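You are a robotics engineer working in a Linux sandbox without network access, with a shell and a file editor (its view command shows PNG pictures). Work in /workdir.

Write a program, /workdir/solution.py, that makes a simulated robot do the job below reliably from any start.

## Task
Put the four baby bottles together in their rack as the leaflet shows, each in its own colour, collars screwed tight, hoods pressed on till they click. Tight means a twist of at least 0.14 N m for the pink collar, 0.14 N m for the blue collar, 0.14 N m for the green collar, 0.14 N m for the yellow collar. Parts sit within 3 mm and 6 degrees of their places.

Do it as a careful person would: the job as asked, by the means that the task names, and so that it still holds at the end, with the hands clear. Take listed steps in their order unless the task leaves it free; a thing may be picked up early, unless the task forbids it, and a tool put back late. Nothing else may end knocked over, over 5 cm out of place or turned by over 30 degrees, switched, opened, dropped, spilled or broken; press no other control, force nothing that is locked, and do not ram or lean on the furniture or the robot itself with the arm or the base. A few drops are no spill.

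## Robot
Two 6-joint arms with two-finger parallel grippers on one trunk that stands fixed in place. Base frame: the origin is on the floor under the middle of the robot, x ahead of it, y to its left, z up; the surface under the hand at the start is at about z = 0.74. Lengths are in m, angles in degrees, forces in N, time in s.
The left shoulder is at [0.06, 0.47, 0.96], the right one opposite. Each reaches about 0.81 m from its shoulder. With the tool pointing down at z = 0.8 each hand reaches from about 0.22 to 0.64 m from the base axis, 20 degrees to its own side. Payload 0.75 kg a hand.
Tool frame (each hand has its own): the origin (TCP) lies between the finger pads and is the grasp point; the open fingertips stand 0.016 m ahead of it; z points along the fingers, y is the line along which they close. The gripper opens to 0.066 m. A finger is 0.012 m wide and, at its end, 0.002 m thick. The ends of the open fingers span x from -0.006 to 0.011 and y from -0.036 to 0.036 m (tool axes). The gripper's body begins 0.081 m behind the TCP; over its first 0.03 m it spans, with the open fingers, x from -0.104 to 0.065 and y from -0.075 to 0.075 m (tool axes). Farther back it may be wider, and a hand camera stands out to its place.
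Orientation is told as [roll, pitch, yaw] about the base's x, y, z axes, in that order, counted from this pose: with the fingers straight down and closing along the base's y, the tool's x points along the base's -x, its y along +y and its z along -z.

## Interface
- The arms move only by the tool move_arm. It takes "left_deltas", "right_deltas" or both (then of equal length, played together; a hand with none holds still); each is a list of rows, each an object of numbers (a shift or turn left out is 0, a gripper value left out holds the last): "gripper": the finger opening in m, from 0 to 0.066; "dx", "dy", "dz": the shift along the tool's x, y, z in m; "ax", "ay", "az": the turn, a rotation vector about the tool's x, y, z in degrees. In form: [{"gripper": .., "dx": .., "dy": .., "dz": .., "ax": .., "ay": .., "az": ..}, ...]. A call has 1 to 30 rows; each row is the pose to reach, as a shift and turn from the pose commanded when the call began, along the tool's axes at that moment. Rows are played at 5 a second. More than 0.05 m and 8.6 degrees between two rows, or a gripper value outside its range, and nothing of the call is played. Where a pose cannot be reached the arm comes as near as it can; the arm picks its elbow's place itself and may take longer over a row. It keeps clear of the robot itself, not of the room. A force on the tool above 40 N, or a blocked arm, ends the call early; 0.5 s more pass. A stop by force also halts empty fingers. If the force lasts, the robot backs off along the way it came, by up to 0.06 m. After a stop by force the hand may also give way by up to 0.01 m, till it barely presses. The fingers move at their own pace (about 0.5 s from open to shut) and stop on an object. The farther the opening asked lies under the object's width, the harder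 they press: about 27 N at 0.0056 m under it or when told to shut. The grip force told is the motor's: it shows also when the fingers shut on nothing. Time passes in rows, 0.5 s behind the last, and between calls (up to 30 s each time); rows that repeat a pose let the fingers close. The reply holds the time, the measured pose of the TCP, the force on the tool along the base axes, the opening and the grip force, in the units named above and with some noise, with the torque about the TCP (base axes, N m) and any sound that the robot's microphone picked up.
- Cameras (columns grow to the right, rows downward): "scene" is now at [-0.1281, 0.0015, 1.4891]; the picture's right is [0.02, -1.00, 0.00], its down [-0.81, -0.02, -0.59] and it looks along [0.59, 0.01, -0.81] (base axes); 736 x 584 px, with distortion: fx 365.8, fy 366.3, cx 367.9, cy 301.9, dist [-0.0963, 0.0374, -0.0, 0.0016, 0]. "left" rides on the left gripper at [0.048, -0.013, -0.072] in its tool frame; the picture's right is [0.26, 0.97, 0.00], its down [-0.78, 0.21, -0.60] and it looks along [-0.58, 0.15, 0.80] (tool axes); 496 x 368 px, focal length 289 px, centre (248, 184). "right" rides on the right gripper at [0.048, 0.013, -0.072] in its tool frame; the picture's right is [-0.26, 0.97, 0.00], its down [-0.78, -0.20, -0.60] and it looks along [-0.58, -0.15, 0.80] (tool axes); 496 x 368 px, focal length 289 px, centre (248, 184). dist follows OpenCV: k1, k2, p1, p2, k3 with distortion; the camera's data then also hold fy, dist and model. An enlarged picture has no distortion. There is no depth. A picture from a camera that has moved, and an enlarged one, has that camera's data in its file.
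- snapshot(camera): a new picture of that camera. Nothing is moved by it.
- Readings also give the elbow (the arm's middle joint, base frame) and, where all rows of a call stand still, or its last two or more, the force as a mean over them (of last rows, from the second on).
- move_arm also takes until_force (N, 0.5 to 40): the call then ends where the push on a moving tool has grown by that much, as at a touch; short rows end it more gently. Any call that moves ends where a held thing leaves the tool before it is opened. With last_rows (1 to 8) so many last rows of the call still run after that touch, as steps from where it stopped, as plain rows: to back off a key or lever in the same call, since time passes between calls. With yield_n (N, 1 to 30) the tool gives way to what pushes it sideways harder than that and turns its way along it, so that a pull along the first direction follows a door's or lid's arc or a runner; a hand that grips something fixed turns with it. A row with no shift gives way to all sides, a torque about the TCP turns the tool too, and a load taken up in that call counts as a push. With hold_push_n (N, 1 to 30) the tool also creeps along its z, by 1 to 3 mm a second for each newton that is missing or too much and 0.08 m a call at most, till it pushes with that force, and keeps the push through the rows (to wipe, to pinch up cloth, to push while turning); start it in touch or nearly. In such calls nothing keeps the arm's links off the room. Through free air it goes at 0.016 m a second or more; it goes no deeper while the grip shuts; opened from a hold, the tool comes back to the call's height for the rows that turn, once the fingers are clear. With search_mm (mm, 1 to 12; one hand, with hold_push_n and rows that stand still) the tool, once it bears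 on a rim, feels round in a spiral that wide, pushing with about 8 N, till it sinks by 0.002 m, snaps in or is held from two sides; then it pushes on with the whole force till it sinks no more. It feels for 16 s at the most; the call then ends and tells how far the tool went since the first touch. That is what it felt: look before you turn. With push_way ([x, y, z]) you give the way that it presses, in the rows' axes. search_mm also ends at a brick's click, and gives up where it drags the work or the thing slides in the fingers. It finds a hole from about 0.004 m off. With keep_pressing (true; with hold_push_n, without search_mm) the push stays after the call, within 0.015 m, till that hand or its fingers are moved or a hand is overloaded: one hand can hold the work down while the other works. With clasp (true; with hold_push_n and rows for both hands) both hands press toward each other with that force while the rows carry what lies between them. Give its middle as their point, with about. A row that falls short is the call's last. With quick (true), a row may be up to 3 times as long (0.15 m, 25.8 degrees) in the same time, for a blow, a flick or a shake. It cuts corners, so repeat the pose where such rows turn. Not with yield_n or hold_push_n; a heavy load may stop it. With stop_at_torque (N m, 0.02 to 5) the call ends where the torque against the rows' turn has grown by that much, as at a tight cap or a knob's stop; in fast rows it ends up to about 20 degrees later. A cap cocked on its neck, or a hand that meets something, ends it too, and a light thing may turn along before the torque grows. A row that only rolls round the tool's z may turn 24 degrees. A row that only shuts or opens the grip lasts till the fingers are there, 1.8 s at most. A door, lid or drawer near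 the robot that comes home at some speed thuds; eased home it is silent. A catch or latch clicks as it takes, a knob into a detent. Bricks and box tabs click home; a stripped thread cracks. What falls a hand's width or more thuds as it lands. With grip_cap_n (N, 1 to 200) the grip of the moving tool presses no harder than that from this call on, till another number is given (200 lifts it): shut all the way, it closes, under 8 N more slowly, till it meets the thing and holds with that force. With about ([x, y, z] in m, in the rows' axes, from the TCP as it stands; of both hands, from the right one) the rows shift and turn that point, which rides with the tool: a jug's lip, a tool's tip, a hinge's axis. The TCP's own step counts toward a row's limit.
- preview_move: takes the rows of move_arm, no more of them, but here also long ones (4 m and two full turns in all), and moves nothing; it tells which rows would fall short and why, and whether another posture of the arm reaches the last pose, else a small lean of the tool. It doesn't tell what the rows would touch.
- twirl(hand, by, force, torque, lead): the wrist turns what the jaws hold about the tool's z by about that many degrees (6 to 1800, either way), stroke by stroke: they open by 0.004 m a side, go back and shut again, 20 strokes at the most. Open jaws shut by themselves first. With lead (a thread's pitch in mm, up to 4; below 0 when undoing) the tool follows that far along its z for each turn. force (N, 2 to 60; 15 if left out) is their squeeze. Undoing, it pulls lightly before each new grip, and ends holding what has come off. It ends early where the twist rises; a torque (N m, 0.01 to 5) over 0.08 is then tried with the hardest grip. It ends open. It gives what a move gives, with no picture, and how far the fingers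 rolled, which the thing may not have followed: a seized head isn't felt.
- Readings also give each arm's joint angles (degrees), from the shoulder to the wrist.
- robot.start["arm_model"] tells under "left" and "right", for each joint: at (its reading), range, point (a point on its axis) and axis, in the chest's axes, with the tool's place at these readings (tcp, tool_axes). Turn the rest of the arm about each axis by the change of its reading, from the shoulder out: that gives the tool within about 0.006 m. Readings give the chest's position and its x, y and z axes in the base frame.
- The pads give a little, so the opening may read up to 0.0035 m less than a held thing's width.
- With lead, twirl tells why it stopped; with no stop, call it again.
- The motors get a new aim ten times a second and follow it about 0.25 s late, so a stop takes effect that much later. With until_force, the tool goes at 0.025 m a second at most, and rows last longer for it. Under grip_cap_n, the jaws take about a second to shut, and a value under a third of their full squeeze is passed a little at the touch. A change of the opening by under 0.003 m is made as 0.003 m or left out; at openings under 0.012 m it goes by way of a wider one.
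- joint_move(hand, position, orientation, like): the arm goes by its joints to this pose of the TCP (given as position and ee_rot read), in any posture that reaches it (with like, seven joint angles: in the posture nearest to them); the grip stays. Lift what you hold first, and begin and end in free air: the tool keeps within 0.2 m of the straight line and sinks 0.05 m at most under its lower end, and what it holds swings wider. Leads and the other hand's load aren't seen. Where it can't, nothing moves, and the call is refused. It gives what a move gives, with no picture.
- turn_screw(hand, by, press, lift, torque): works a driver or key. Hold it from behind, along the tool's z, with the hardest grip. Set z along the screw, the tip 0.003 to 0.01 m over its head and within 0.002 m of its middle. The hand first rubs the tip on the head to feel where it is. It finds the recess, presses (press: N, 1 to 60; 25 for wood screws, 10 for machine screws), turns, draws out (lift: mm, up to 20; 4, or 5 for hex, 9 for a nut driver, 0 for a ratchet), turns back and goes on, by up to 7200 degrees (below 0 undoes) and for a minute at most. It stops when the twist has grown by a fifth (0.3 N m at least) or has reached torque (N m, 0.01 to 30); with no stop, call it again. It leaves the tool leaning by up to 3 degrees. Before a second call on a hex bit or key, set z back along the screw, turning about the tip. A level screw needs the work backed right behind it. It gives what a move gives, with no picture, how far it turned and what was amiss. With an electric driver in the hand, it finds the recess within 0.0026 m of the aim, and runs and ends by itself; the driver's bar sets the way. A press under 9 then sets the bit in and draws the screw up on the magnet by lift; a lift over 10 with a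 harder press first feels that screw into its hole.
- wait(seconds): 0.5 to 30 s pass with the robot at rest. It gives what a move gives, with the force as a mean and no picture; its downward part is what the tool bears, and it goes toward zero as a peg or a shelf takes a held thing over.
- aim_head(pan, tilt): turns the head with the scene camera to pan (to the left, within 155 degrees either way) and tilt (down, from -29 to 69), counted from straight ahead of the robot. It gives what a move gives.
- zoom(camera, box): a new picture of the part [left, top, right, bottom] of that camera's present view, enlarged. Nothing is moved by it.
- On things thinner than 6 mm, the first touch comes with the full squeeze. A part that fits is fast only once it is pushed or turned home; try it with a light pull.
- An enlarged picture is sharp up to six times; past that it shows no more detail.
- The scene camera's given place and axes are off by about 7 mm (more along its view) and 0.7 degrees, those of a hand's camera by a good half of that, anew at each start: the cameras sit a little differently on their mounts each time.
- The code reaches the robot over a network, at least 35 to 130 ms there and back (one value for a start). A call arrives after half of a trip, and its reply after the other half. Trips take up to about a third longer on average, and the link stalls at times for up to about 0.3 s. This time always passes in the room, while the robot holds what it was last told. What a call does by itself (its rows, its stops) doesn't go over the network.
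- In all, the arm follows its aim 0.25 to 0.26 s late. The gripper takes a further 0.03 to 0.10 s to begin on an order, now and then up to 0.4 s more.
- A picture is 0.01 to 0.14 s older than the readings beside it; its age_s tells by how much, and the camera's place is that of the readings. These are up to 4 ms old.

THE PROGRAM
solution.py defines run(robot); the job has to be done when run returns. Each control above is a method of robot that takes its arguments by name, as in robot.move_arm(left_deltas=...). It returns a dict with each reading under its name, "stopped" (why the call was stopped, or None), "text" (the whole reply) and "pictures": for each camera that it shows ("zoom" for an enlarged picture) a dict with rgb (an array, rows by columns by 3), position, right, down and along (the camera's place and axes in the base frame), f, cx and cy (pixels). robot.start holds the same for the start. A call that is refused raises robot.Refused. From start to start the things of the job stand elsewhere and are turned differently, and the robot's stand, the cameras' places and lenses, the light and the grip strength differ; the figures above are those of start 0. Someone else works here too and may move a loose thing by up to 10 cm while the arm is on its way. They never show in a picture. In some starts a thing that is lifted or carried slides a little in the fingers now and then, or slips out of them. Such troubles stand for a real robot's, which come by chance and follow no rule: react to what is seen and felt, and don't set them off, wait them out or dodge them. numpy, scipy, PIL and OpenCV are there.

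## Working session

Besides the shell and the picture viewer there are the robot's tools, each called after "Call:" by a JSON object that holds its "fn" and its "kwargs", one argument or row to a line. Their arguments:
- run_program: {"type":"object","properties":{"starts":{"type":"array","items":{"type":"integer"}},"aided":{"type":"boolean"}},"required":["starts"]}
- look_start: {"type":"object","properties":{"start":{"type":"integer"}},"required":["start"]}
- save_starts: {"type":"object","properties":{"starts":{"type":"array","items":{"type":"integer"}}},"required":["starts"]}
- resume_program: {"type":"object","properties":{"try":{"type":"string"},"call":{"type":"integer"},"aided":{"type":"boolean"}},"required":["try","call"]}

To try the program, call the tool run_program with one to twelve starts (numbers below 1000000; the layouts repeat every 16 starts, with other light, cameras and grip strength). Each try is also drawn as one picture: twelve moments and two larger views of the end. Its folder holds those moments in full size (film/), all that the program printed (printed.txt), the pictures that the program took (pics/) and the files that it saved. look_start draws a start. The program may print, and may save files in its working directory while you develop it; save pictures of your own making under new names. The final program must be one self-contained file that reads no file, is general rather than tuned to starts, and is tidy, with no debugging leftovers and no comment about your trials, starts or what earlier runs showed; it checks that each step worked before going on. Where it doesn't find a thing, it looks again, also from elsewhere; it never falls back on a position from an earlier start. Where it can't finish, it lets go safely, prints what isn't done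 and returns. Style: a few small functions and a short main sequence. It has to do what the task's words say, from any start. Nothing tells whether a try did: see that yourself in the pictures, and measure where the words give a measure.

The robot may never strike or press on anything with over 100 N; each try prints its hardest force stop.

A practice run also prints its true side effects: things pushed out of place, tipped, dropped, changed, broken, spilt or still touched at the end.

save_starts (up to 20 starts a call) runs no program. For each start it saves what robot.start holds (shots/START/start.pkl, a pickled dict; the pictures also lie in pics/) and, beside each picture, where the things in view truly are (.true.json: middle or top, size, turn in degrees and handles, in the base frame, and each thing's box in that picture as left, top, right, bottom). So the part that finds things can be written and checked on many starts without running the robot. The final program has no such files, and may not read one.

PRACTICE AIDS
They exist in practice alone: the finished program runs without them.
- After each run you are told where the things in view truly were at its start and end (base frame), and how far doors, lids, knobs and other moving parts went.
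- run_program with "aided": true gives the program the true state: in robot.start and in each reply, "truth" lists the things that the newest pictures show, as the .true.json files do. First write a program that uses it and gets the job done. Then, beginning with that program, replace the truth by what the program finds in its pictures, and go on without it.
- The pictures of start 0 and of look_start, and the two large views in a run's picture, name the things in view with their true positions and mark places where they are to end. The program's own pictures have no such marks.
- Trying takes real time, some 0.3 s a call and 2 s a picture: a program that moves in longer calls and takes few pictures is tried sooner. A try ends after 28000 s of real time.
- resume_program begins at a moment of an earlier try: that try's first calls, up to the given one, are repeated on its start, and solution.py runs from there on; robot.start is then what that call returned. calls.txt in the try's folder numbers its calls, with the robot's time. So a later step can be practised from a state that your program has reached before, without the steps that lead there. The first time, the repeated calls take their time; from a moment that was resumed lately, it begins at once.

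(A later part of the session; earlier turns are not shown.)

```bash
cd /workdir && cat src/d_arm.py src/z_main.py && cat build.sh
```

```text
# ---------------------------------------------------------------- the arms

class Trouble(Exception):
    """A step did not work."""


JOINTS = [0, 1, 3, 4, 5, 6]
OPEN = 0.066
WRIST = np.array([0, 0, -0.2])
REACH = 0.598
FINGER = np.array([[19, 15, -24], [9.2, 2, 16], [9.2, 0, 16], [-4.2, 0, 16], [-13.5, 3, -24]]) / 1000  # its outline at the tip


class Arm:
    """One arm. Poses are those of the real tool: the readings put right by the arm's calibration."""
    SPREAD = np.r_[2, 2, 2, 3, 3, 2, [3] * 3, [0.3] * 3, [4] * 3, 0.4, 0.4]  # of the errors: joints, camera, shoulder
    STIFFNESS = np.array([4, 4, 4, 2, 2, 2])

    def __init__(self, rig, side):
        self.rig, self.side = rig, side
        start = rig.robot.start
        model, chest = start['arm_model'][side], np.array(start['chest position'])
        self.axes, self.pivots = unit(np.array(model['axis'])[JOINTS]), np.array(model['point'])[JOINTS] + chest
        self.zero, self.limits = np.array(model['at'])[JOINTS], np.array(model['range'])[JOINTS] + [4, -4]
        self.tool = Pose(model['tcp'] + chest, Rotation.from_matrix(np.array(model['tool_axes']).T).as_matrix())
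        self.mount = self.tool.inv() @ told_pose(start['pictures'][side])
        self.shoulder, self.gains = self.pivots[1], white_balance(start['pictures'][side])
        self.errors = np.zeros(17)
        self.q, self.aim, self.strain, self.push = self.zero.copy(), self.zero.copy(), np.zeros(6), 0
        self.held, self.held_width, self.mishaps, self.parked = None, 0., 0, False
        self.seen = None  # the last picture of the held part, and the part as it was then

    def chain(self, q):
        """The tool's pose at these joint angles, and its Jacobian (mm and degrees per degree)."""
        R, t, axes, pivots = np.eye(3), np.zeros(3), [], []
        for axis, pivot, Q in zip(self.axes, self.pivots, turn(self.axes * (q - self.zero)[:, None])):
            axes.append(R @ axis)
            pivots.append(R @ pivot + t)
            R, t = R @ Q, t + R @ (pivot - Q @ pivot)
        pose = Pose(t, R) @ self.tool
        return pose, np.c_[np.radians(np.cross(axes, pose.p - pivots)) * 1000, axes].T

    def real(self, q, errors=None):
        """As chain, with the errors of the joints and of the shoulder's place."""
        errors = self.errors if errors is None else errors
        pose, J = self.chain(q + errors[:6])
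        return pose.turned(turn([*errors[15:], 0]), self.shoulder).shifted(errors[12:15] / 1000), J

    def eye(self, errors=None):
        """The hand camera's pose on the tool."""
        errors = self.errors if errors is None else errors
        return Pose(self.mount.p + errors[6:9] / 1000, turn(errors[9:12]) @ self.mount.R)

    def solve(self, goal, q, model=None):
        """Joint angles near q for the goal, and by how many mm or degrees they miss it."""
        for _ in range(25):
            pose, J = (model or self.real)(q)
            miss = np.r_[(goal.p - pose.p) * 1000, turn_of(goal.R @ pose.R.T)]
            if abs(miss).max() < 0.01:
                break
            step = np.linalg.solve(J.T @ J + 1e-4 * np.eye(6), J.T @ miss)
            q = q + step * min(1, 15 / abs(step).max())
        return q, abs(miss).max()

    def bent(self, goal):
        """Joint angles for the goal with the elbow up and the wrist bent, and by how much they miss it."""
        q = np.array([self.zero[0], 25, 70, 0, 70, 0.])
        q[0] += self.axes[0, 2] * wrap(heading(goal.out(WRIST) - self.shoulder) - heading(self.chain(q)[0].p - self.shoulder))
        pose, J = self.chain(q)
        q[5] = heading(swing(goal.axis, pose.axis) @ goal.R[:, 0] @ pose.R) * (J[3:, 5] @ pose.axis)
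        q, miss = self.solve(goal, q)
        q[5] = wrap(q[5])
        return q, miss

    def posture(self, goal):
        """As bent, if the arm can take these angles; else None."""
        q, miss = self.bent(goal)
        fits = miss < 1 and q[4] > 10 and abs(q[3]) < 125 and (q == np.clip(q, *self.limits.T)).all()
        return q if fits else None

    def sweep(self, start, goal):
        """The most that a joint turns between two poses; inf if the arm cannot take them."""
        first, last = self.posture(start), self.posture(goal)
        return np.inf if first is None or last is None else abs(last - first).max()

    def stretch(self, pose):
        return norm(pose.out(WRIST) - self.shoulder)

    def within_reach(self, pose):
        """The pose, drawn toward the shoulder as far as it takes to reach it."""
        way = pose.out(WRIST) - self.shoulder
        spare = np.sqrt(max(REACH ** 2 - way[2] ** 2, 0)) - norm(way[:2])
        return pose.shifted(unit(way * [1, 1, 0]) * min(spare, 0))

    def angles(self, told, q):
        """Joint angles that fit a told pose of the tool better than the rounded readings q do."""
        pose, J = self.chain(q)
        miss, w = np.r_[(told.p - pose.p) * 1000, turn_of(told.R @ pose.R.T)], np.array([1, 1, 1, 2, 2, 2])
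        return q + np.linalg.solve((J.T * w ** 2) @ J + np.eye(6), J.T @ (miss * w ** 2))

    def read(self, reply):
        R = Rotation.from_euler('xyz', reply[self.side + '_ee_rot'], degrees=True).as_matrix() @ DOWNWARD
        self.q = self.angles(Pose(reply[self.side + '_position'], R), np.array(reply[self.side + '_joint angles'])[JOINTS])
        self.width, self.force = reply[self.side + '_grip_width'], np.array(reply[self.side + '_force'])
        self.twist = self.pose.R[2] @ R.T @ reply[self.side + '_torque']  # about the true upright

    @property
    def pose(self):
        return self.real(self.q)[0]

    @property
    def load(self):
        """The held part where it is now."""
        return self.held.at(self.pose @ self.held.pose)

    def facing(self, point, tilt=0., yaw=0., roll=0.):
        """A pose at the point, the fingers leaning away from the shoulder by tilt."""
        R = turn(UP * (heading(point - self.shoulder) + yaw)) @ turn([0, -tilt, 0]) @ turn(UP * roll) @ DOWNWARD
        return Pose(point, R)

    def play(self, q):
        """How far each joint's aim has to lie off it to move it backward and forward against friction and weight."""
        lever = -self.chain(q)[1][2, 1]
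        return (np.array([-0.16, -1.15 - 0.165 * lever, -0.9, -0.15, -0.18, -0.18]),
                np.array([0.19, 0.35 - 0.062 * lever, 0.05, 0.15, 0.2, 0.18]))

    def line(self, goals, step, anew):
        """Joint angles along straight lines through the goals. Anew: in the posture that suits the last goal."""
        path = [self.q]
        for goal in goals:
            first = path[-1]
            start = self.real(first)[0]
            angle = norm(turn_of(goal.R @ start.R.T))
            last, miss = self.solve(goal, self.bent(goals[-1] if anew else goal)[0] if anew or angle > 21 else first)
            if miss > 3:
                raise Trouble('a pose is out of reach')
            count = int(max(norm(goal.p - start.p) / step, abs(last - first).max() / 7, angle / 7)) + 1
            for share in np.arange(1, count + 1) / count:
                q = first + share * (last - first)
                path.append(self.solve(self.within_reach(Pose(start.p + share * (goal.p - start.p), self.real(q)[0].R)), q)[0])
        return np.clip(path, *self.limits.T)

    def follow(self, path, push=0., grip=None, **options):
        """Plays a path of joint angles. Each aim leads its joint by the joint's play and by what it takes
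        to push downward with this force, which is eased in."""
        aims, reached, way = [], path[0] + self.strain, np.zeros(6)
        loaded = self.push or push
        while len(aims) < len(path) - 1 or self.push < push:
            q, self.push = path[min(len(aims) + 1, len(path) - 1)], min(self.push + 3, push)
            self.strain = -self.push * np.degrees(self.chain(q)[1][2]) / 1000 / self.STIFFNESS
            moves = abs(q + self.strain - reached) > [0.03, 0.03, 0.04, 0.1, 0.1, 0.3]
            way, reached = np.where(moves, np.sign(q + self.strain - reached), way), np.where(moves, q + self.strain, reached)
            back, forth = self.play(q)
            lead = (back + forth) / 2 + way * (forth - back) / 2
            aims.append(reached + lead)
        reply = self.play_aims(aims, grip, **options)
        if reply['stopped'] or push > 20 and self.force[2] < 4:  # the robot has dropped its aim
            self.aim, self.strain, self.push = self.q.copy(), np.zeros(6), 0
        elif not loaded:
            slack = self.aim - self.q
            self.aim += np.where(way, 0.5 * (lead - slack), np.clip(slack, back - 0.1, forth + 0.1) - slack)
        if self.held and self.width < 0.5 * self.held_width:
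            part, self.held = self.held, None
            raise Trouble(f'the {part} slipped out')
        return reply

    def play_aims(self, aims, grip, **options):
        dense = [self.aim]
        for aim in aims:
            a, b = self.chain(dense[-1])[0], self.chain(aim)[0]
            count = int(max(norm(b.p - a.p) / 0.047, norm(turn_of(b.R @ a.R.T)) / 8.2)) + 1
            dense += list(np.linspace(dense[-1], aim, count + 1)[1:])
        for first in range(1, len(dense), 30):
            rows, origin = [], self.chain(self.aim)[0].inv()
            for aim in dense[first:first + 30]:
                step = origin @ self.chain(aim)[0]
                rows.append(dict(zip(('dx', 'dy', 'dz', 'ax', 'ay', 'az'), map(float, np.r_[step.p, turn_of(step.R)]))))
            if grip is not None:
                rows = [dict(row, gripper=float(grip)) for row in rows]
            reply = self.rig.call('move_arm', **{self.side + '_deltas': rows}, **options)
            self.aim = aim.copy()
            if reply['stopped']:
                break
        return reply

    def move(self, *goals, step=0.035, anew=False, **options):
        return self.follow(self.line(goals, step, anew), **options)

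    def glide(self, *goals, **options):
        """A move that should touch nothing."""
        if self.move(*goals, **options)['stopped']:
            raise Trouble(f'the {self.side} arm was stopped on its way')

    def settle(self, goal, within=0.001, tries=5, point=np.zeros(3)):
        """Corrects until a point on the tool is this near to where the goal has it."""
        for _ in range(tries):
            if norm(self.pose.out(point) - goal.out(point)) < within:
                break
            self.glide(goal)

    def grip(self, width, **options):
        return self.rig.call('move_arm', **{self.side + '_deltas': [{'gripper': float(width)}]}, **options)

    def relax(self):
        """Ends any push, and puts each joint's aim in the middle of its play so that the hand keeps still."""
        self.strain = np.zeros(6)
        self.follow([self.q, self.q])

    def shut(self, force, width=0):
        self.relax()
        self.grip(width, grip_cap_n=force)

    def look(self):
        """A picture by the hand camera, with the fingers masked."""
        picture = self.rig.robot.snapshot(camera=self.side)['pictures'][self.side]
        self.q = self.angles(told_pose(picture) @ self.mount.inv(), self.q)
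        self.view = view = View(picture, self.pose @ self.eye(), self.gains, self)
        view.q = self.q
        for side in (-1, 1):
            corners = view.pixel(self.pose.out((FINGER + [0, self.width / 2, 0]) * [1, side, 1]))
            corners[[0, -1]] += 8 * (corners[[0, -1]] - corners[[1, -2]])
            cv2.fillPoly(view.clear, [corners.astype(np.int32)], 0)
        return view


class Rig:
    def __init__(self, robot):
        self.robot = robot
        self.left, self.right = self.arms = Arm(self, 'left'), Arm(self, 'right')
        self.head = robot.start['pictures']['scene']
        self.errors, self.gains, self.clicked = np.zeros(6), white_balance(self.head), False
        self.hear(robot.start)

    def hear(self, reply):
        self.last = reply
        self.clicked |= any(line.startswith('heard') and ('snap' in line or 'click' in line) for line in reply['text'].split('\n'))
        for arm in self.arms:
            arm.read(reply)
        return reply

    def call(self, control, **arguments):
        return self.hear(getattr(self.robot, control)(**arguments))

    def other(self, arm):
        return self.right if arm is self.left else self.left

    def eye(self, errors=None):
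        errors = self.errors if errors is None else errors
        return told_pose(self.head) @ Pose(errors[:3] / 1000, turn(errors[3:]))

    def look(self, point, size):
        """An enlarged picture by the head's camera, of this size in m around the point."""
        lens, q = self.head, self.eye().into(point)
        flat, whole = q[:2] / q[2], np.array(lens['rgb'].shape[1::-1])
        flat *= 1 + np.polyval([*lens.get('dist', [0, 0])[1::-1], 0], flat @ flat)
        half = whole / 2 * np.clip(size / q[2] * lens['f'] / whole[1], 1 / 6, 1)
        centre = np.clip(flat * lens['f'] + [lens['cx'], lens['cy']], half, whole - half)
        box = [int(round(v)) for v in (*(centre - half), *(centre + half))]
        return View(self.robot.zoom(camera='scene', box=box)['pictures']['zoom'], self.eye(), self.gains)


# ---------------------------------------------------------------- the job

ORDER = ('ring', 'bottle', 'vent', 'teat', 'collar', 'hood')
FASTEN = dict(collar=screw, hood=press)


def unfastened(bench, colour):
    top = bench.stacks[colour][-1]
    return top.kind in FASTEN and str(top) not in bench.done


def search(bench, kind, colours):
    """Looks for a missing part: on the stacks, and with the hands' cameras all over the table."""
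    bench.decoys = []
    for colour in colours:
        part = seated(bench, kind, colour)
        arm = min(bench.rig.arms, key=lambda arm: norm(arm.shoulder - part.middle))
        bench.go(arm, arm.within_reach(arm.facing(part.pose.p + UP * (part.shape.height + 0.04), 10)))
        if check_seat(bench, arm, colour, part) or bench.askew:
            return
    for arm, (x, y) in itertools.product(bench.rig.arms, ((0.2, 0.05), (0.1, 0.22), (0.2, 0.35), (0.1, 0.5))):
        bench.go(arm, arm.within_reach(arm.facing(np.array([bench.edge + x, np.sign(arm.shoulder[1]) * y, 1.0]), -10)), OPEN)
        bench.loose += find_parts([arm.look()], {(kind, kind if kind in TINTS else c) for c in colours}, bench.things(), bench.span)
        note('search', arm.view, bench.things())
        if bench.find(kind, colours):
            return
    raise Trouble(f'no {kind} is to be seen')


def next_move(bench):
    """Does the next thing that the leaflet asks for. Gives False if there is nothing left."""
    arm, level = bench.carrier(), min(map(len, bench.stacks.values()))
    colours = [colour for colour in COLOURS if len(bench.stacks[colour]) == level]
    to_fasten = [colour for colour in COLOURS if unfastened(bench, colour)]
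    if arm and (to_fasten or arm.held.kind not in ORDER[level:level + 1]):
        set_down(bench, arm)
    elif to_fasten:
        FASTEN[bench.stacks[to_fasten[0]][-1].kind](bench, to_fasten[0])
    elif level == len(ORDER):
        return False
    elif level != bench.surveyed:
        bench.survey()
    elif arm or bench.find(ORDER[level], colours):
        arm = arm or take(bench, bench.find(ORDER[level], colours), colours)
        put(bench, arm if held_from_above(arm) else hand_over(bench, arm, colours), colours)
    else:
        search(bench, ORDER[level], colours)
    return True


def recover(bench, patience=1):
    """Frees the hands and looks anew. A part stays in the hand through this many troubles."""
    for arm in bench.rig.arms:
        if not arm.held and not arm.parked:
            let_go(arm, 0.02)
    arm = bench.carrier()
    if arm:
        arm.mishaps += 1
        if arm.mishaps > patience:
            set_down(bench, arm)
    bench.survey()


def persist(bench, work, troubles):
    """Repeats the work as long as it says there is more, through up to this many troubles."""
    in_a_row = 0
    while troubles and in_a_row < 10:
        try:
            if in_a_row and bench.stacks:
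                recover(bench)
            if not work(bench):
                return True
            in_a_row = 0
        except (Trouble, bench.rig.robot.Refused) as trouble:
            print(f'Trouble: {trouble}.')
            troubles, in_a_row = troubles - 1, in_a_row + 1
    return False


def report(bench):
    for colour in COLOURS:
        stack = bench.stacks.get(colour, [None])
        lacks = [f'{stack[-1].kind} not fastened'] if len(stack) > 1 and unfastened(bench, colour) else []
        lacks += [f'no {kind}' for kind in ORDER[len(stack):]]
        print(f'{colour}: ' + ('not done: ' + ', '.join(lacks) if lacks else 'done'))


def run(robot):
    bench = Bench(Rig(robot))
    if persist(bench, look_round, 3):
        persist(bench, draw_rack, 4)
        persist(bench, next_move, 36)
        persist(bench, lambda bench: recover(bench, 0), 3)
    report(bench)
#!/bin/bash
# build.sh "dict(...)" : src + debug tail with OPT (until=kind, moves=n, resume=(run,call)); build.sh : final (note lines stripped)
if [ -z "$1" ]; then cat src/*.py | grep -v '^ *note(' > solution.py; else (cat src/*.py dbg.py; echo "OPT = $1") > solution.py; fi; python3 -m py_compile solution.py
```

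```bash
cd /workdir && cat src/g_bench.py src/h_handle.py
```

```text
# ---------------------------------------------------------------- what stands where

class Bench:
    """The loose parts, the vent holders, the trays' rims, and for each colour the stack that has grown on its ring."""

    def __init__(self, rig):
        self.rig, self.loose, self.holders, self.rims, self.stacks = rig, [], [], [], {}
        self.edge, self.askew, self.done, self.surveyed = 0.2, [], set(), 0  # surveyed: the stacks' height by then
        self.missed, self.decoys = [], []  # finds that a closer look did not bear out, once and twice
        self.failed, self.vacant = [], []  # grasps that did not work; spots that parts were taken from

    def carrier(self):
        return next((arm for arm in self.rig.arms if arm.held), None)

    def find(self, kind, colours):
        """The loose parts of this kind that fit one of these stacks; those that sit askew on a stack come first."""
        return [part for part in self.askew or self.loose if part.kind == kind and part.colour in (kind, *colours)]

    def replace(self, part, found):
        self.loose, self.askew = ([found if other is part else other for other in parts if found or other is not part]
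                                  for parts in (self.loose, self.askew))

    def things(self, *but):
        return [t for t in self.loose + self.holders + sum(self.stacks.values(), []) if not any(t is b for b in but)]

    def rims_near(self, point):
        return [post for post in self.rims if norm((post.pose.p - point)[:2]) < 0.07]

    @property
    def span(self):
        return self.edge, self.edge + 0.42

    @property
    def rack(self):
        """The pose of the rack's middle, at the rings' foot."""
        feet = np.array([stack[0].pose.p for stack in self.stacks.values()])
        spokes = (feet - feet.mean(0)) @ [1, 1j, 0]
        return Pose(feet.mean(0), turn(UP * np.angle(-(spokes ** 4).sum(), deg=True) / 4))

    def place_rack(self, pose):
        rack = self.rack
        for colour, stack in self.stacks.items():
            foot = pose.out(np.sign(rack.into(stack[0].pose.p)) * [0.045, 0.045, 0])
            self.stacks[colour] = [part.shifted(foot - stack[0].pose.p) for part in stack]

    def wall(self, part):
        """The x behind which the leaflet may stand."""
        return max(self.edge + 0.35, part.middle[0] + 0.035)

    def go(self, arm, goal, opening=None):
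        park(self.rig.other(arm), self.things())
        travel(arm, goal, self.things(), opening)

    def overview(self):
        for arm in self.rig.arms:
            park(arm, self.things())
        return [self.rig.look(np.array([0.48, y, 0.77]), 0.48) for y in (0.03, 0.36, -0.35)]

    def find_rack(self):
        for _ in range(3):
            view = self.overview()[0]
            rings = find_parts([view], ALL_PARTS[:4], [], (0.25, 0.75))
            if len(rings) == 4 and all(abs(norm(r.middle - np.mean([r.middle for r in rings], 0)) - 0.0636) < 0.008 for r in rings):
                self.stacks = {ring.colour: [ring] for ring in rings}
                return view
        raise Trouble('the rack is not to be seen')

    def follow_rack(self, view):
        """Finds the stacks again if they no longer stand where they stood."""
        parts = sum(self.stacks.values(), [])
        if len(parts) == 4:
            self.find_rack()
        elif seek(view, parts, 0.004)[1] < 0.5:
            shift = seek(view, parts, 0.11)[0]
            for colour, stack in self.stacks.items():
                stack = [part.shifted(shift) for part in stack]
                shift_more = seek(view, stack, 0.02)[0]
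                self.stacks[colour] = [part.shifted(shift_more) for part in stack]
            self.askew = []
        self.place_rack(self.rack)

    def refine_rack(self, view, others=()):
        """Puts the rack's place right from a picture: by little, unless it has clearly moved.
        Gives how many of its parts show."""
        self.place_rack(self.rack.shifted(UP * (RING_FOOT - self.rack.p[2])))
        rack, marks = self.rack, [part for stack in self.stacks.values() for part in stack[:-1][:1] + stack[-1:]]
        found, J, r = sightings(view, marks, 0.014, [*self.things(*marks), *others]), [], []
        for i, place, weight in found:
            turns = np.c_[np.cross(UP, marks[i].middle - rack.p), np.cross(marks[i].middle - view.pose.p, np.eye(3))]
            J.append(weight @ view.pose.R.T @ np.c_[np.eye(3), np.radians(turns) * 1000])
            r.append(weight @ (view.pose.into(marks[i].middle) - place) * 1000)
        wobble = [0.25 if view.arm else 0.02] * 3  # of the camera
        for spread in ([8, 8, 0.6, 4], [1.3, 1.3, 0.6, 0.8]):
            step = robust_step(np.vstack([np.diag(1 / np.array(spread + wobble)), *J]), np.concatenate([np.zeros(7), *r]))
            if norm(step[:4]) > (7 if view.arm else 0):
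                break
        self.place_rack(rack.turned(turn(UP * step[3]), rack.p).shifted(step[:3] / 1000))
        note('refine', None, None, ''.join(marks[i].kind[0] for i, _, _ in found), step)
        return len(found)

    def check_stacks(self, view):
        """Takes parts off the books that no longer show on their stacks."""
        def shows(part):
            return seek(view, [part], 0.008, self.things(part))[1] > 0.55

        doubtful = [stack for stack in self.stacks.values() if len(stack) > 1 and not shows(stack[-1])]
        for stack in doubtful if len(doubtful) < 3 else []:
            while len(stack) > 1 and not shows(stack[-1]):
                note('gone', None, stack[-1])
                self.done.discard(str(stack.pop()))

    def survey(self):
        views, wanted = self.overview(), list(ALL_PARTS)
        self.follow_rack(views[0])
        self.refine_rack(views[0])
        if not self.askew:
            self.check_stacks(views[0])
        known = sum(self.stacks.values(), self.askew)
        for part in known + [arm.held for arm in self.rig.arms if arm.held]:
            wanted.remove((part.kind, part.colour))
        self.loose = find_parts(views, wanted, known + self.decoys, self.span) + self.askew
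        self.holders = [holder for view in views[::2] for holder in find_holders(view, self.span)]
        self.rims = [post for view, y in zip(views[1:], (0.3, -0.3)) for post in tray_rim(view, (self.edge + 0.2, y))]
        self.surveyed = min(map(len, self.stacks.values()))
        note('survey', views, self.things(), len(self.loose), 'of', len(wanted), len(self.holders))
        return views


def sightings(view, marks, radius, hiders=()):
    """Where the marks' middles lie in the camera's axes: (index, place, weight matrix) for each clear one."""
    shown = [mark for mark in marks if view.shows(view.pixel(mark.middle), 0)]
    shift = seek(view, shown, radius, hiders)[0] if shown else np.zeros(3)
    marks, found = [mark.shifted(shift) for mark in marks], []
    for index, mark in enumerate(marks):
        if view.shows(view.pixel(mark.middle), 5):
            others = [*hiders, *(m for m in marks if m is not mark)]
            shift, score = seek(view, [mark], 0.002 + radius / 4, others)
            part, share, noise = fit([view], mark.shifted(shift), [10, 10, 10, 0.01, 0.01], others)
            if score > 0.45 and share > 0.55:
                noise = 4 * noise + dict(bottle=1.5, hood=0.8).get(part.kind, 0.3) ** 2 * np.eye(3)
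                found.append((index, view.pose.into(part.middle), np.linalg.cholesky(np.linalg.inv(noise)).T @ view.pose.R))
    return found


def fingertips(arm, views):
    """The upper corners of the open fingers: where they are on the tool, and where its camera shows them."""
    lens, grey, found = views[0].seen_from(arm.eye()), np.sort([view.rgb.max(2) for view in views], 0)[-2].astype(np.uint8), []
    for side in (-1, 1):
        corner = TIP_CORNERS[0] + [0, side * OPEN / 2, 0]
        pixel, *along_edges = lens.pixel(corner + np.array([[0, 0, 0], [-0.01, 0, 0], [0.002, side * 0.004, -0.01]]))
        left, top = (pixel - 35).astype(int)
        dark = cv2.threshold(grey[top:top + 70, left:left + 70], 0, 1, cv2.THRESH_BINARY_INV + cv2.THRESH_OTSU)[1]
        _, labels, boxes, _ = cv2.connectedComponentsWithStats(dark)
        points = np.argwhere(labels == 1 + boxes[1:, 4].argmax())[:, ::-1] + [left, top]
        found.append((corner, points[np.argsort(points @ unit(pixel - along_edges).sum(0))[-2:]].mean(0)))
    return lens, *map(np.array, zip(*found))


def adjust(rig, marks, seen, tips):
    """Finds the errors of the arms and the head, and the marks' places, that explain all sightings."""
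    guess = np.r_[rig.left.errors, rig.right.errors, rig.errors, np.ravel([mark.middle * 1000 for mark in marks])]
    spread = np.r_[Arm.SPREAD, Arm.SPREAD, 5, 5, 12, 0.5, 0.5, 0.5]
    levels = 1000 * np.array([stances(mark.kind, True)[0][1] for mark in marks])
    leeway = np.array([0.5 if mark.kind == 'ring' else 2 for mark in marks])

    def misses(x):
        errors, middles = {rig.left: x[:17], rig.right: x[17:34]}, x[40:].reshape(-1, 3)
        out = [x[:40] / spread, (middles[:, 2] - levels) / leeway, (x[40:] - guess[40:]) / 30]
        for view, found in seen:
            arm = view.arm
            eye = arm.real(view.q, errors[arm])[0] @ arm.eye(errors[arm]) if arm else rig.eye(x[34:40])
            out += [weight @ (eye.into(middles[i] / 1000) - place) * 1000 for i, place, weight in found]
        for arm, (lens, corners, pixels) in tips.items():
            out += list((lens.seen_from(arm.eye(errors[arm])).pixel(corners) - pixels) / 0.7)
        return np.concatenate(out)

    x = guess
    for _ in range(3):
        r = misses(x)
        x = x + robust_step(np.array([misses(x + 0.01 * e) - r for e in np.eye(len(x))]).T / 0.01, r)
    rig.left.errors, rig.right.errors, rig.errors = x[:17], x[17:34], x[34:40]
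    note('adjust', None, None, [len(f) for _, f in seen], np.percentile(abs(misses(x)[40 + 4 * len(marks):]), [50, 90, 100]), x[34:40], misses(x)[-8:] * 0.7)
    return [mark.shifted(middle / 1000 - mark.middle) for mark, middle in zip(marks, x[40:].reshape(-1, 3))]


def calibrate(bench):
    """Looks at the parts from many poses, to learn how far the arms' and cameras' readings are off."""
    rig, views = bench.rig, bench.survey()
    rings = [stack[0] for stack in bench.stacks.values()]
    marks = rings + [part for part in bench.loose if part.kind != 'vent' and part.pose.lean < 1]
    seen = [(view, sightings(view, marks, 0.003)) for view in views]
    rack, tips = bench.rack.p, {}
    for arm in rig.arms:
        own = np.mean([mark.middle for mark in marks if (mark.middle[1] - rack[1]) * arm.shoulder[1] > 0], 0)
        for count, (point, reach, z, tilt, roll) in enumerate((
                (rack, 0.52, 0.95, 0, 0), (rack, 0.58, 0.9, 15, 0), (rack, 0.54, 0.91, 0, 80), (rack, 0.54, 0.91, 0, -80),
                (own, 0.5, 0.94, 0, -90), (own, 0.42, 0.94, 0, 0), (own, 0.5, 0.94, 0, 90), (own, 0.44, 0.93, 25, 0))):
            way = (point - arm.shoulder) * [1, 1, 0]
            point = arm.shoulder * [1, 1, 0] + unit(way) * min(norm(way), reach) + UP * z
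            bench.go(arm, arm.facing(np.minimum(point, [bench.edge + 0.26, 9, 9]), tilt, roll=roll), OPEN)
            view = arm.look()
            seen.append((view, sightings(view, marks, 0.06 if count < 2 else 0.03)))
            note('cal', view, marks, len(seen[-1][1]))
            if count == 7:
                tips[arm] = fingertips(arm, [view for view, _ in seen[-8:]])
            if count in (0, 1, 3, 7):
                marks = adjust(rig, marks, seen, tips)
        if sum(len(found) > 0 for view, found in seen if view.arm is arm) < 5:
            raise Trouble(f'the {arm.side} hand\'s camera makes out too few parts')


def look_round(bench):
    """Finds the rack, the table's edge and the parts, before and after the calibration."""
    rig = bench.rig
    rig.call('aim_head', pan=0, tilt=48)
    rig.head = rig.robot.snapshot(camera='scene')['pictures']['scene']
    for step in (calibrate, Bench.survey):
        view = bench.find_rack()
        middles = np.array([stack[0].middle for stack in bench.stacks.values()])
        bench.edge = table_edge(view, (middles[:, 0].min() - 0.055, middles[:, 1].mean()))
        step(bench)
    bench.edge = max(bench.edge, min(part.middle[0] for part in bench.loose) - 0.1)


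# ---------------------------------------------------------------- picking up

SEATS = dict(bottle=-0.0005, vent=0.0553, teat=0.045, collar=-0.0078, hood=0.0145)  # above the foot of the part below
OVER_NECK = 0.014  # so far above its seat, a collar is clear of the teat's flange


def seated(bench, kind, colour):
    """A part of this kind as it would sit on the stack."""
    return Part(kind, kind if kind in TINTS else colour, Pose(bench.stacks[colour][-1].pose.p + UP * SEATS[kind]))


def put_costs(bench, arm, kind, colour, tool):
    poses = all_round(seated(bench, kind, colour).pose, tool)
    return poses, pose_costs(arm, poses, FROM_ABOVE[kind].width, bench.things(*bench.stacks[colour]))


def grasps(kind, standing):
    """The grips for a part that stands or has fallen, each with a tilt and the tool's pose on the part."""
    for tilt in range(0, 46, 5) if standing else (*range(25, MOST_TILT, 5), *range(-25, -MOST_TILT, -5)):
        for grip in [FROM_ABOVE[kind], *OVER_RIM.get(kind, ())]:
            yield grip, tilt, tool_on(grip.height, tilt)
    for grip, least, most in [] if standing else FROM_ANY_SIDE[kind]:
        for tilt in (side * angle for angle in range(least, most + 1, 10) for side in (1, -1) if not MOST_TILT < angle < 70):
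            yield grip, tilt, tool_on(grip.height, tilt, tips=False)


def plans(bench, arm, parts, colours, standing):
    """The ways to take one of the parts, each with the cost of the grasp and of getting the part to its place."""
    obstacles = {part: bench.things(part) + bench.rims_near(part.middle) for part in parts}
    for grip, tilt, tool in grasps(parts[0].kind, standing):
        direct = abs(tilt) <= MOST_TILT
        puts = {c: put_costs(bench, arm, parts[0].kind, c, tool)[1].min() for c in colours if direct}
        for part in parts:
            cost = (min(puts[c] for c in colours if part.colour in (c, part.kind)) + 0.12 * abs(tilt - 12) if direct
                    else 20 + 0.3 * max(90 - abs(tilt), 0)) + 5 * (grip is not FROM_ABOVE[part.kind])
            poses = [pose for pose in all_round(part.pose, tool) if pose.lean > 130]
            for pose, more in zip(poses, pose_costs(arm, poses, grip.width, obstacles[part], bench.wall(part)) if poses else ()):
                more += sum(15 * (pose.R[:, 1] @ failed.R[:, 1]) ** 4 + 15 * (norm(turn_of(pose.R @ failed.R.T)) < 25)
                            for failed in bench.failed if norm(pose.p - failed.p) < 0.02)
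                yield Plan(cost + more + (0 if standing else 0.1 * (180 - pose.lean) + 15 * abs(pose.R[2, 1])), arm, part, grip, pose)


def best_plan(bench, parts, colours):
    options = []
< truncated lines 271-380 >
... arm.seen = view, arm.load
    return view


def take(bench, parts, colours):
    """Picks up the handiest of the parts. Gives the arm that holds it."""
    plan = best_plan(bench, parts, colours)
    for _ in range(3):
        before = plan
        plan = best_plan(bench, [examine(bench, plan)], colours)
        note('plan', None, plan.part, plan.arm.side, round(plan.cost, 1), round(180 - plan.grasp.lean), plan.grip.width, round(180 - (plan.part.pose.inv() @ plan.grasp).lean))
        if plan.arm is before.arm and norm(plan.grasp.p - before.grasp.p) < 0.012 and norm(turn_of(plan.grasp.R @ before.grasp.R.T)) < 35:
            break
    _, arm, part, grip, grasp = plan
    back = part.pose.axis * (part.shape.height - grip.height + 0.008) if part.pose.lean < 35 else -grasp.axis * 0.03
    if plan.arm is not before.arm or arm.sweep(arm.pose, grasp) > 50:
        bench.go(arm, grasp.shifted(back + UP * 0.02))
    elif arm.pose.p[2] > grasp.p[2] + back[2] + 0.02:
        arm.glide(arm.within_reach(grasp.shifted(back * [1, 1, 0] + UP * (arm.pose.p[2] - grasp.p[2]))))
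    if not take_hold(arm, part, grip, grasp, back, bench.things(part)):
        bench.failed.append(grasp)
        raise Trouble(f'the fingers do not get hold of the {part}')
    cocked = part.kind == 'collar' and part in bench.askew  # lifted far, it would take the teat along
    bench.replace(part, None)
    if part.in_holder:
        bench.holders.append(Part('holder', None, Pose([*part.pose.p[:2], FLOOR])))
    elif part.middle[2] < FLOOR + 0.06:
        bench.vacant.append(part.middle)
    check_hold(arm, bench.things())
    arm.glide(arm.within_reach(arm.pose.shifted(UP * (OVER_NECK if cocked else 0.05))), step=0.012)
    return arm


def meeting(bench, giver, taker, colours):
    """The giver's pose in free air, and the taker's pose on the part, in which it gets the part from above its top."""
    kind, options = giver.held.kind, []
    grip, mine = FROM_ABOVE[kind], giver.held.pose.inv()
    giver_points = cKDTree(mine.out(gripper_points(giver, giver.width, PLAY / 2)))
    frames = [Pose([min(bench.edge + 0.14, 0.44), 0, 0.99], turn([-np.sign(taker.shoulder[1]) * lean, 0, 0])) for lean in range(0, 101, 25)]

    def strains(arm, poses):
        return pose_costs(arm, poses, 0.03, bench.things(), bench.edge + 0.35, 0) + [
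            12 * (1 + pose.axis[2]) + 8 * pose.axis[1] * np.sign(arm.shoulder[1]) for pose in poses]

    gives = [(frame, all_round(frame, mine), strains(giver, all_round(frame, mine))) for frame in frames]
    for tilt in (10, 20, 30, 40, -10, -20, -30, -40):
        tool = tool_on(grip.height, tilt)
        cost = min(put_costs(bench, taker, kind, c, tool)[1].min() for c in colours if giver.held.colour in (c, kind)) + 0.1 * abs(tilt - 15)
        gaps = np.array([giver_points.query((spin @ tool).out(gripper_points(taker, grip.width, PLAY)))[0] for spin in SPINS])
        tight = np.maximum(0.01 - gaps.min(1), 0) * 2000 + np.maximum(0.045 - gaps[:, 60:].min(1), 0) * 400
        tight[gaps[:, 60:].min(1) < 0.028] = np.inf
        for frame, poses, a in gives:
            takes = all_round(frame, tool)
            b = strains(taker, takes)
            options += [(cost + a[i] + b[j] + tight[j - i], poses[i], takes[j], SPINS[j - i] @ tool)
                        for i, j in itertools.product(range(len(SPINS)), repeat=2)]
    for cost, give, get, tool in sorted(options, key=lambda option: option[0])[:300]:
        if cost < np.inf and giver.posture(give) is not None and taker.posture(get) is not None:
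            note('meeting', None, giver.held, round(cost, 1), round(180 - mine.lean), round(180 - tool.lean), round(np.degrees(np.arccos(give.axis @ get.axis))), giver.posture(give), taker.posture(get))
            return give, tool
    raise Trouble(f'the hands cannot pass the {giver.held}')


def hand_over(bench, giver, colours):
    """Passes a part that was picked up lying to the other hand. Gives that arm."""
    taker, grip = bench.rig.other(giver), FROM_ABOVE[giver.held.kind]
    give, tool = meeting(bench, giver, taker, colours)
    axis = giver.held.pose.axis
    bench.go(giver, give)
    check_hold(giver, [])
    part, views = giver.load, []
    if axis @ giver.held.pose.axis < 0.95:
        raise Trouble(f'the {part} has swung round in the fingers')
    back = -(part.pose @ tool).axis * (part.shape.height - grip.height + 0.014)
    travel(taker, (part.pose @ tool).shifted(back + unit(back) * 0.07), bench.things(), OPEN)
    for extra in (0.025, 0):
        taker.glide((part.pose @ tool).shifted(back + unit(back) * extra), step=0.015)
        views.append(taker.look())
        starts = [giver.load.shifted(part.pose.axis * along) for along in (-0.004, 0, 0.004)]
        starts = [start.shifted(seek(views[-1], [start], 0.012, (), part.pose.R.T[:2])[0]) for start in starts]
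        part, share, _ = max((fit(views, start, [5, 5, 5, 5, 5]) for start in [part, *starts]), key=lambda f: f[1])
        note('offered', views[-1], part, round(share, 2), (part.pose.p - giver.load.pose.p) * 1000, turn_of(part.pose.R @ giver.load.pose.R.T))
    if share < 0.4 or not take_hold(taker, part, grip, part.pose @ tool, back):
        raise Trouble(f'the {taker.side} hand does not get hold of the {part}')
    giver.held = None
    giver.grip(opening_for(giver.width))
    giver.glide(giver.pose.shifted(-giver.pose.axis * 0.06), step=0.012)
    giver.glide(giver.within_reach(giver.pose.shifted([0, np.sign(giver.shoulder[1]) * 0.1, 0])))
    park(giver, bench.things())
    check_hold(taker, [])
    return taker


# ---------------------------------------------------------------- putting in place

def locate(bench, view, colour, others=()):
    """Puts the rack's place right from a picture, and then that of one stack's top part. Gives how well that fits."""
    count = bench.refine_rack(view, others)
    top = bench.stacks[colour][-1]
    found, share, _ = fit([view], top, [1.5, 1.5, 0.5, 0.1, 0.1], [*bench.things(top), *others])
    note('locate', view, found, round(share, 2), (found.pose.p - top.pose.p) * 1000)
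    if count < 2 and share < 0.5:
        raise Trouble('the rack is not where it was')
    if share > 0.5 and top.kind not in ('ring', 'bottle'):
        bench.stacks[colour][-1] = top.shifted((found.pose.p - top.pose.p) * [1, 1, 0])
    return share


def side_view(arm, pose, target):
    """A pose near this one from which the target shows past the fingers and what they hold."""
    def worth(option):
        eye = option @ arm.eye()
        points = target.outline(eye.p, [arm.held.at(option @ arm.held.pose)])[0]
        shown = arm.view.sees(arm.view.seen_from(eye).pixel(points)[None]).sum() if len(points) else 0
        return shown / (len(target.outline(eye.p)[0]) + 1) - 2.5 * norm(option.p - pose.p)
    return max((viewpoint(arm, pose.shifted(pose.R @ [x, y, 0] * [1, 1, 0]), target)
                for x in (0, 0.03, 0.06) for y in (-0.07, -0.05, -0.03, 0, 0.03, 0.05, 0.07)), key=worth)


def put_plan(bench, arm, colours):
    """The tool's pose that seats the held part, and the colour of that stack."""
    options = []
    for colour in (c for c in colours if arm.held.colour in (c, arm.held.kind)):
        poses, costs = put_costs(bench, arm, arm.held.kind, colour, arm.held.pose.inv())
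        options.append((*cheapest(arm, poses, costs + [0.5 * (norm(turn_of(p.R @ arm.pose.R.T)) > 10) for p in poses]), colour))
    _, pose, colour = min(options, key=lambda option: option[0])
    if pose is None:
        raise Trouble(f'the {arm.held} cannot be brought to its place')
    return pose, colour


def bring(bench, arm, pose, colour):
    """Carries the held part to its stack, looks at both, and goes right above. Gives the height above its seat."""
    foot = (pose @ arm.held.pose).p
    top = columns_of(thing for thing in bench.things() if norm((thing.middle - foot)[:2]) < 0.25)[:, 3].max()
    bench.go(arm, side_view(arm, pose.shifted(UP * (top + 0.015 - foot[2])), bench.stacks[colour][-1]))
    locate(bench, check_hold(arm, bench.things()), colour, [arm.load])
    pose, clear = put_plan(bench, arm, [colour])[0], columns_of(bench.stacks[colour])[:, 3].max() + 0.006 - foot[2]
    arm.glide(arm.within_reach(pose.shifted(UP * (arm.pose.p[2] - pose.p[2]))), pose.shifted(UP * clear), step=0.02)
    if arm.held.kind != 'collar':
        return clear
    arm.settle(pose.shifted(UP * clear), 0.002, 2)
    arm.move(pose.shifted(UP * OVER_NECK), step=0.006)
    return OVER_NECK


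def put(bench, arm, colours):
    """Sets the held part on the stack where it belongs."""
    kind, (pose, colour) = arm.held.kind, put_plan(bench, arm, colours)
    there = kind == 'collar' and norm(arm.load.pose.p - (pose @ arm.held.pose).p) < 2 * OVER_NECK
    bench.rig.clicked = False
    lower(bench, arm, colour, OVER_NECK if there else bring(bench, arm, pose, colour))
    let_go(arm, max(SHAPES[kind].height - FROM_ABOVE[kind].height, 0.02) + 0.015)
    if not check_seat(bench, arm, colour, seated(bench, kind, colour)):
        raise Trouble(f'the {kind} does not sit on the {colour} stack')
    bench.refine_rack(arm.view)


def push_on(arm, goal, level, push):
    """Lowers the held part, and pushes lightly. Gives whether its foot has come down to the level."""
    arm.move(goal.shifted(UP * min(arm.pose.p[2] - goal.p[2], 0.01)), step=0.005)
    if arm.load.pose.p[2] - level < 0.015:
        arm.move(goal, step=0.005)
        arm.move(goal, goal, push=push)
    note('down', arm.look(), arm.load, (arm.load.pose.p - (goal @ arm.held.pose).p) * 1000, arm.force)
    return arm.load.pose.p[2] - level < 0.004


def ease_on(arm, goal, level, push, stack):
    """As push_on, but bit by bit: a collar tips in the fingers where one side lands on a rim, and is moved that way."""
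    lean = arm.load.pose.lean
    for height in (0.007, 0.003, 0, 0, 0):
        arm.move(goal.shifted(UP * height), step=0.004)
        if not height:
            arm.move(goal, goal, push=push + 4 * (lean > 4.5))
        watch_load(arm, stack)
        before, lean, above = lean, arm.load.pose.lean, arm.load.pose.p[2] - level
        note('down', arm.view, arm.load, height, (arm.pose.p - goal.p) * 1000, round(above * 1000, 1), arm.load.pose.axis[:2] * 57.3, arm.force)
        if above > height + 0.006:
            break
        if lean > max(4.5, before + 2 if height else 0):
            arm.move(arm.pose.shifted(UP * 0.003))
            goal = goal.shifted(-0.002 * unit(arm.load.pose.axis * [1, 1, 0]))
            arm.settle(goal.shifted(UP * (above + 0.003)), 0.001, 2)
        elif not height:
            return above < 0.004
    return False


def lower(bench, arm, colour, clear):
    """Lowers the held part from this height onto its seat, or as near as the fingers can follow it.
    If it lands on a rim, tries round about."""
    stack, columns = bench.stacks[colour], columns_of(bench.stacks[colour])
    down = partial(ease_on, stack=stack) if arm.held.kind == 'collar' else push_on
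    for aside in (np.zeros(3), *(0.003 * spin.R[:, 0] for spin in SPINS[::4])):
        pose = put_plan(bench, arm, [colour])[0]
        fingers, seat = pose.out(gripper_points(arm, arm.width)), (pose @ arm.held.pose).p
        drop = next(height for height in np.arange(0, 1, 0.001) if clearance(fingers + UP * height, columns) > 0.0015)
        arm.settle(pose.shifted(aside + UP * clear), 0.0008, 4, arm.held.pose.p)
        note('above', None, None, (arm.load.pose.p - seat) * 1000)
        if down(arm, pose.shifted(aside + UP * drop), seat[2] + drop, 0 if drop else 3):
            return
        clear = max(arm.load.pose.p[2] - seat[2] + 0.006, OVER_NECK)
        arm.move(arm.pose.shifted(UP * (seat[2] + clear - arm.load.pose.p[2])), step=0.005)
        check_hold(arm, stack)
    raise Trouble(f'the {arm.held} does not go down')


def let_go(arm, rise, opening=None):
    arm.held = None
    arm.relax()
    arm.grip(opening or opening_for(arm.width))
    arm.move(arm.within_reach(arm.pose.shifted(UP * rise)), step=0.012)


def set_down(bench, arm):
    """Sets the held part down on a free spot, standing or lying as the hand can."""
    check_hold(arm, bench.things())
    shape, things, options = arm.held.shape, bench.things(), [(np.inf, None)]
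    for spot, (lean, height) in itertools.product([*bench.vacant, bench.rack.p + [0.135, 0, 0]], shape.rests()):
        middle = np.r_[spot[:2], FLOOR + height + 0.002]
        rests = [Pose(middle, spin.R @ turn([0, lean, 0])) @ Pose(-shape.middle) for spin in SPINS[::2 if lean else len(SPINS)]]
        poses = [pose for rest in rests for pose in all_round(rest, arm.held.pose.inv()) if pose.lean > 130]
        crowding = 1000 * max(shape.bound - clearance(np.r_[spot[:2], 0][None], columns_of(things + bench.rims_near(spot))), 0)
        if poses:
            options.append(cheapest(arm, poses, pose_costs(arm, poses, arm.width, things) + crowding + 0.2 * lean))
    pose = min(options, key=lambda option: option[0])[1]
    if pose is None:
        raise Trouble(f'there is no place to set the {arm.held} down')
    bench.go(arm, pose.shifted(UP * 0.06))
    arm.move(pose, step=0.008)
    note('set down', None, arm.load, arm.load.middle, round(arm.load.pose.lean))
    let_go(arm, 0.06)


def leaning(part):
    """The ways a part may sit askew."""
    pivot = part.bulk if part.kind == 'vent' else part.pose.p
    return [part.at(part.pose.turned(turn(spin.R[:, 0] * lean), pivot).shifted(UP * lean * 0.00012))
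            for lean in dict(vent=(10, 20), teat=(13, 26), collar=(10,), hood=(12,)).get(part.kind, ()) for spin in SPINS[::2]]


def check_seat(bench, arm, colour, part):
    """Looks whether the part sits so on the stack; in doubt, from a second side. One that sits askew counts as loose."""
    others, views, pose = bench.things(), [], arm.pose.shifted(UP * 0.01)
    for yaw in (0, 50 * np.sign(arm.shoulder[1])):
        arm.glide(viewpoint(arm, pose.turned(turn(UP * yaw), pose.p), part), grip=OPEN)
        views.append(arm.look())
        shift = seek(views[0], [part], 0.003, others)[0]
        upright, share, _ = fit(views, part.shifted(shift), [2, 2, 1.5] + [1.5 if leaning(part) else 0.1] * 2, others, prior=part)
        options = sorted(((option, *seek(views[0], [option], 0.003, others)) for option in leaning(part)), key=lambda o: -o[2])
        found, most = max([(upright, share + 0.1)] + [fit(views, option.shifted(shift), [3, 3, 3, 5, 5], others)[:2]
                                                     for option, shift, _ in options[:2]], key=lambda f: f[1])
        well = found.pose.lean < 7 and norm(found.bulk - part.bulk) < 0.006
        note('seat', views[-1], found, round(share, 2), round(most, 2), (found.bulk - part.bulk) * 1000, round(found.pose.lean, 1))
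        if well and most > 0.7:
            break
    if well and most > 0.4:
        bench.stacks[colour].append(part)
    elif most > 0.5:
        bench.askew.append(found)
    return well and most > 0.4
```

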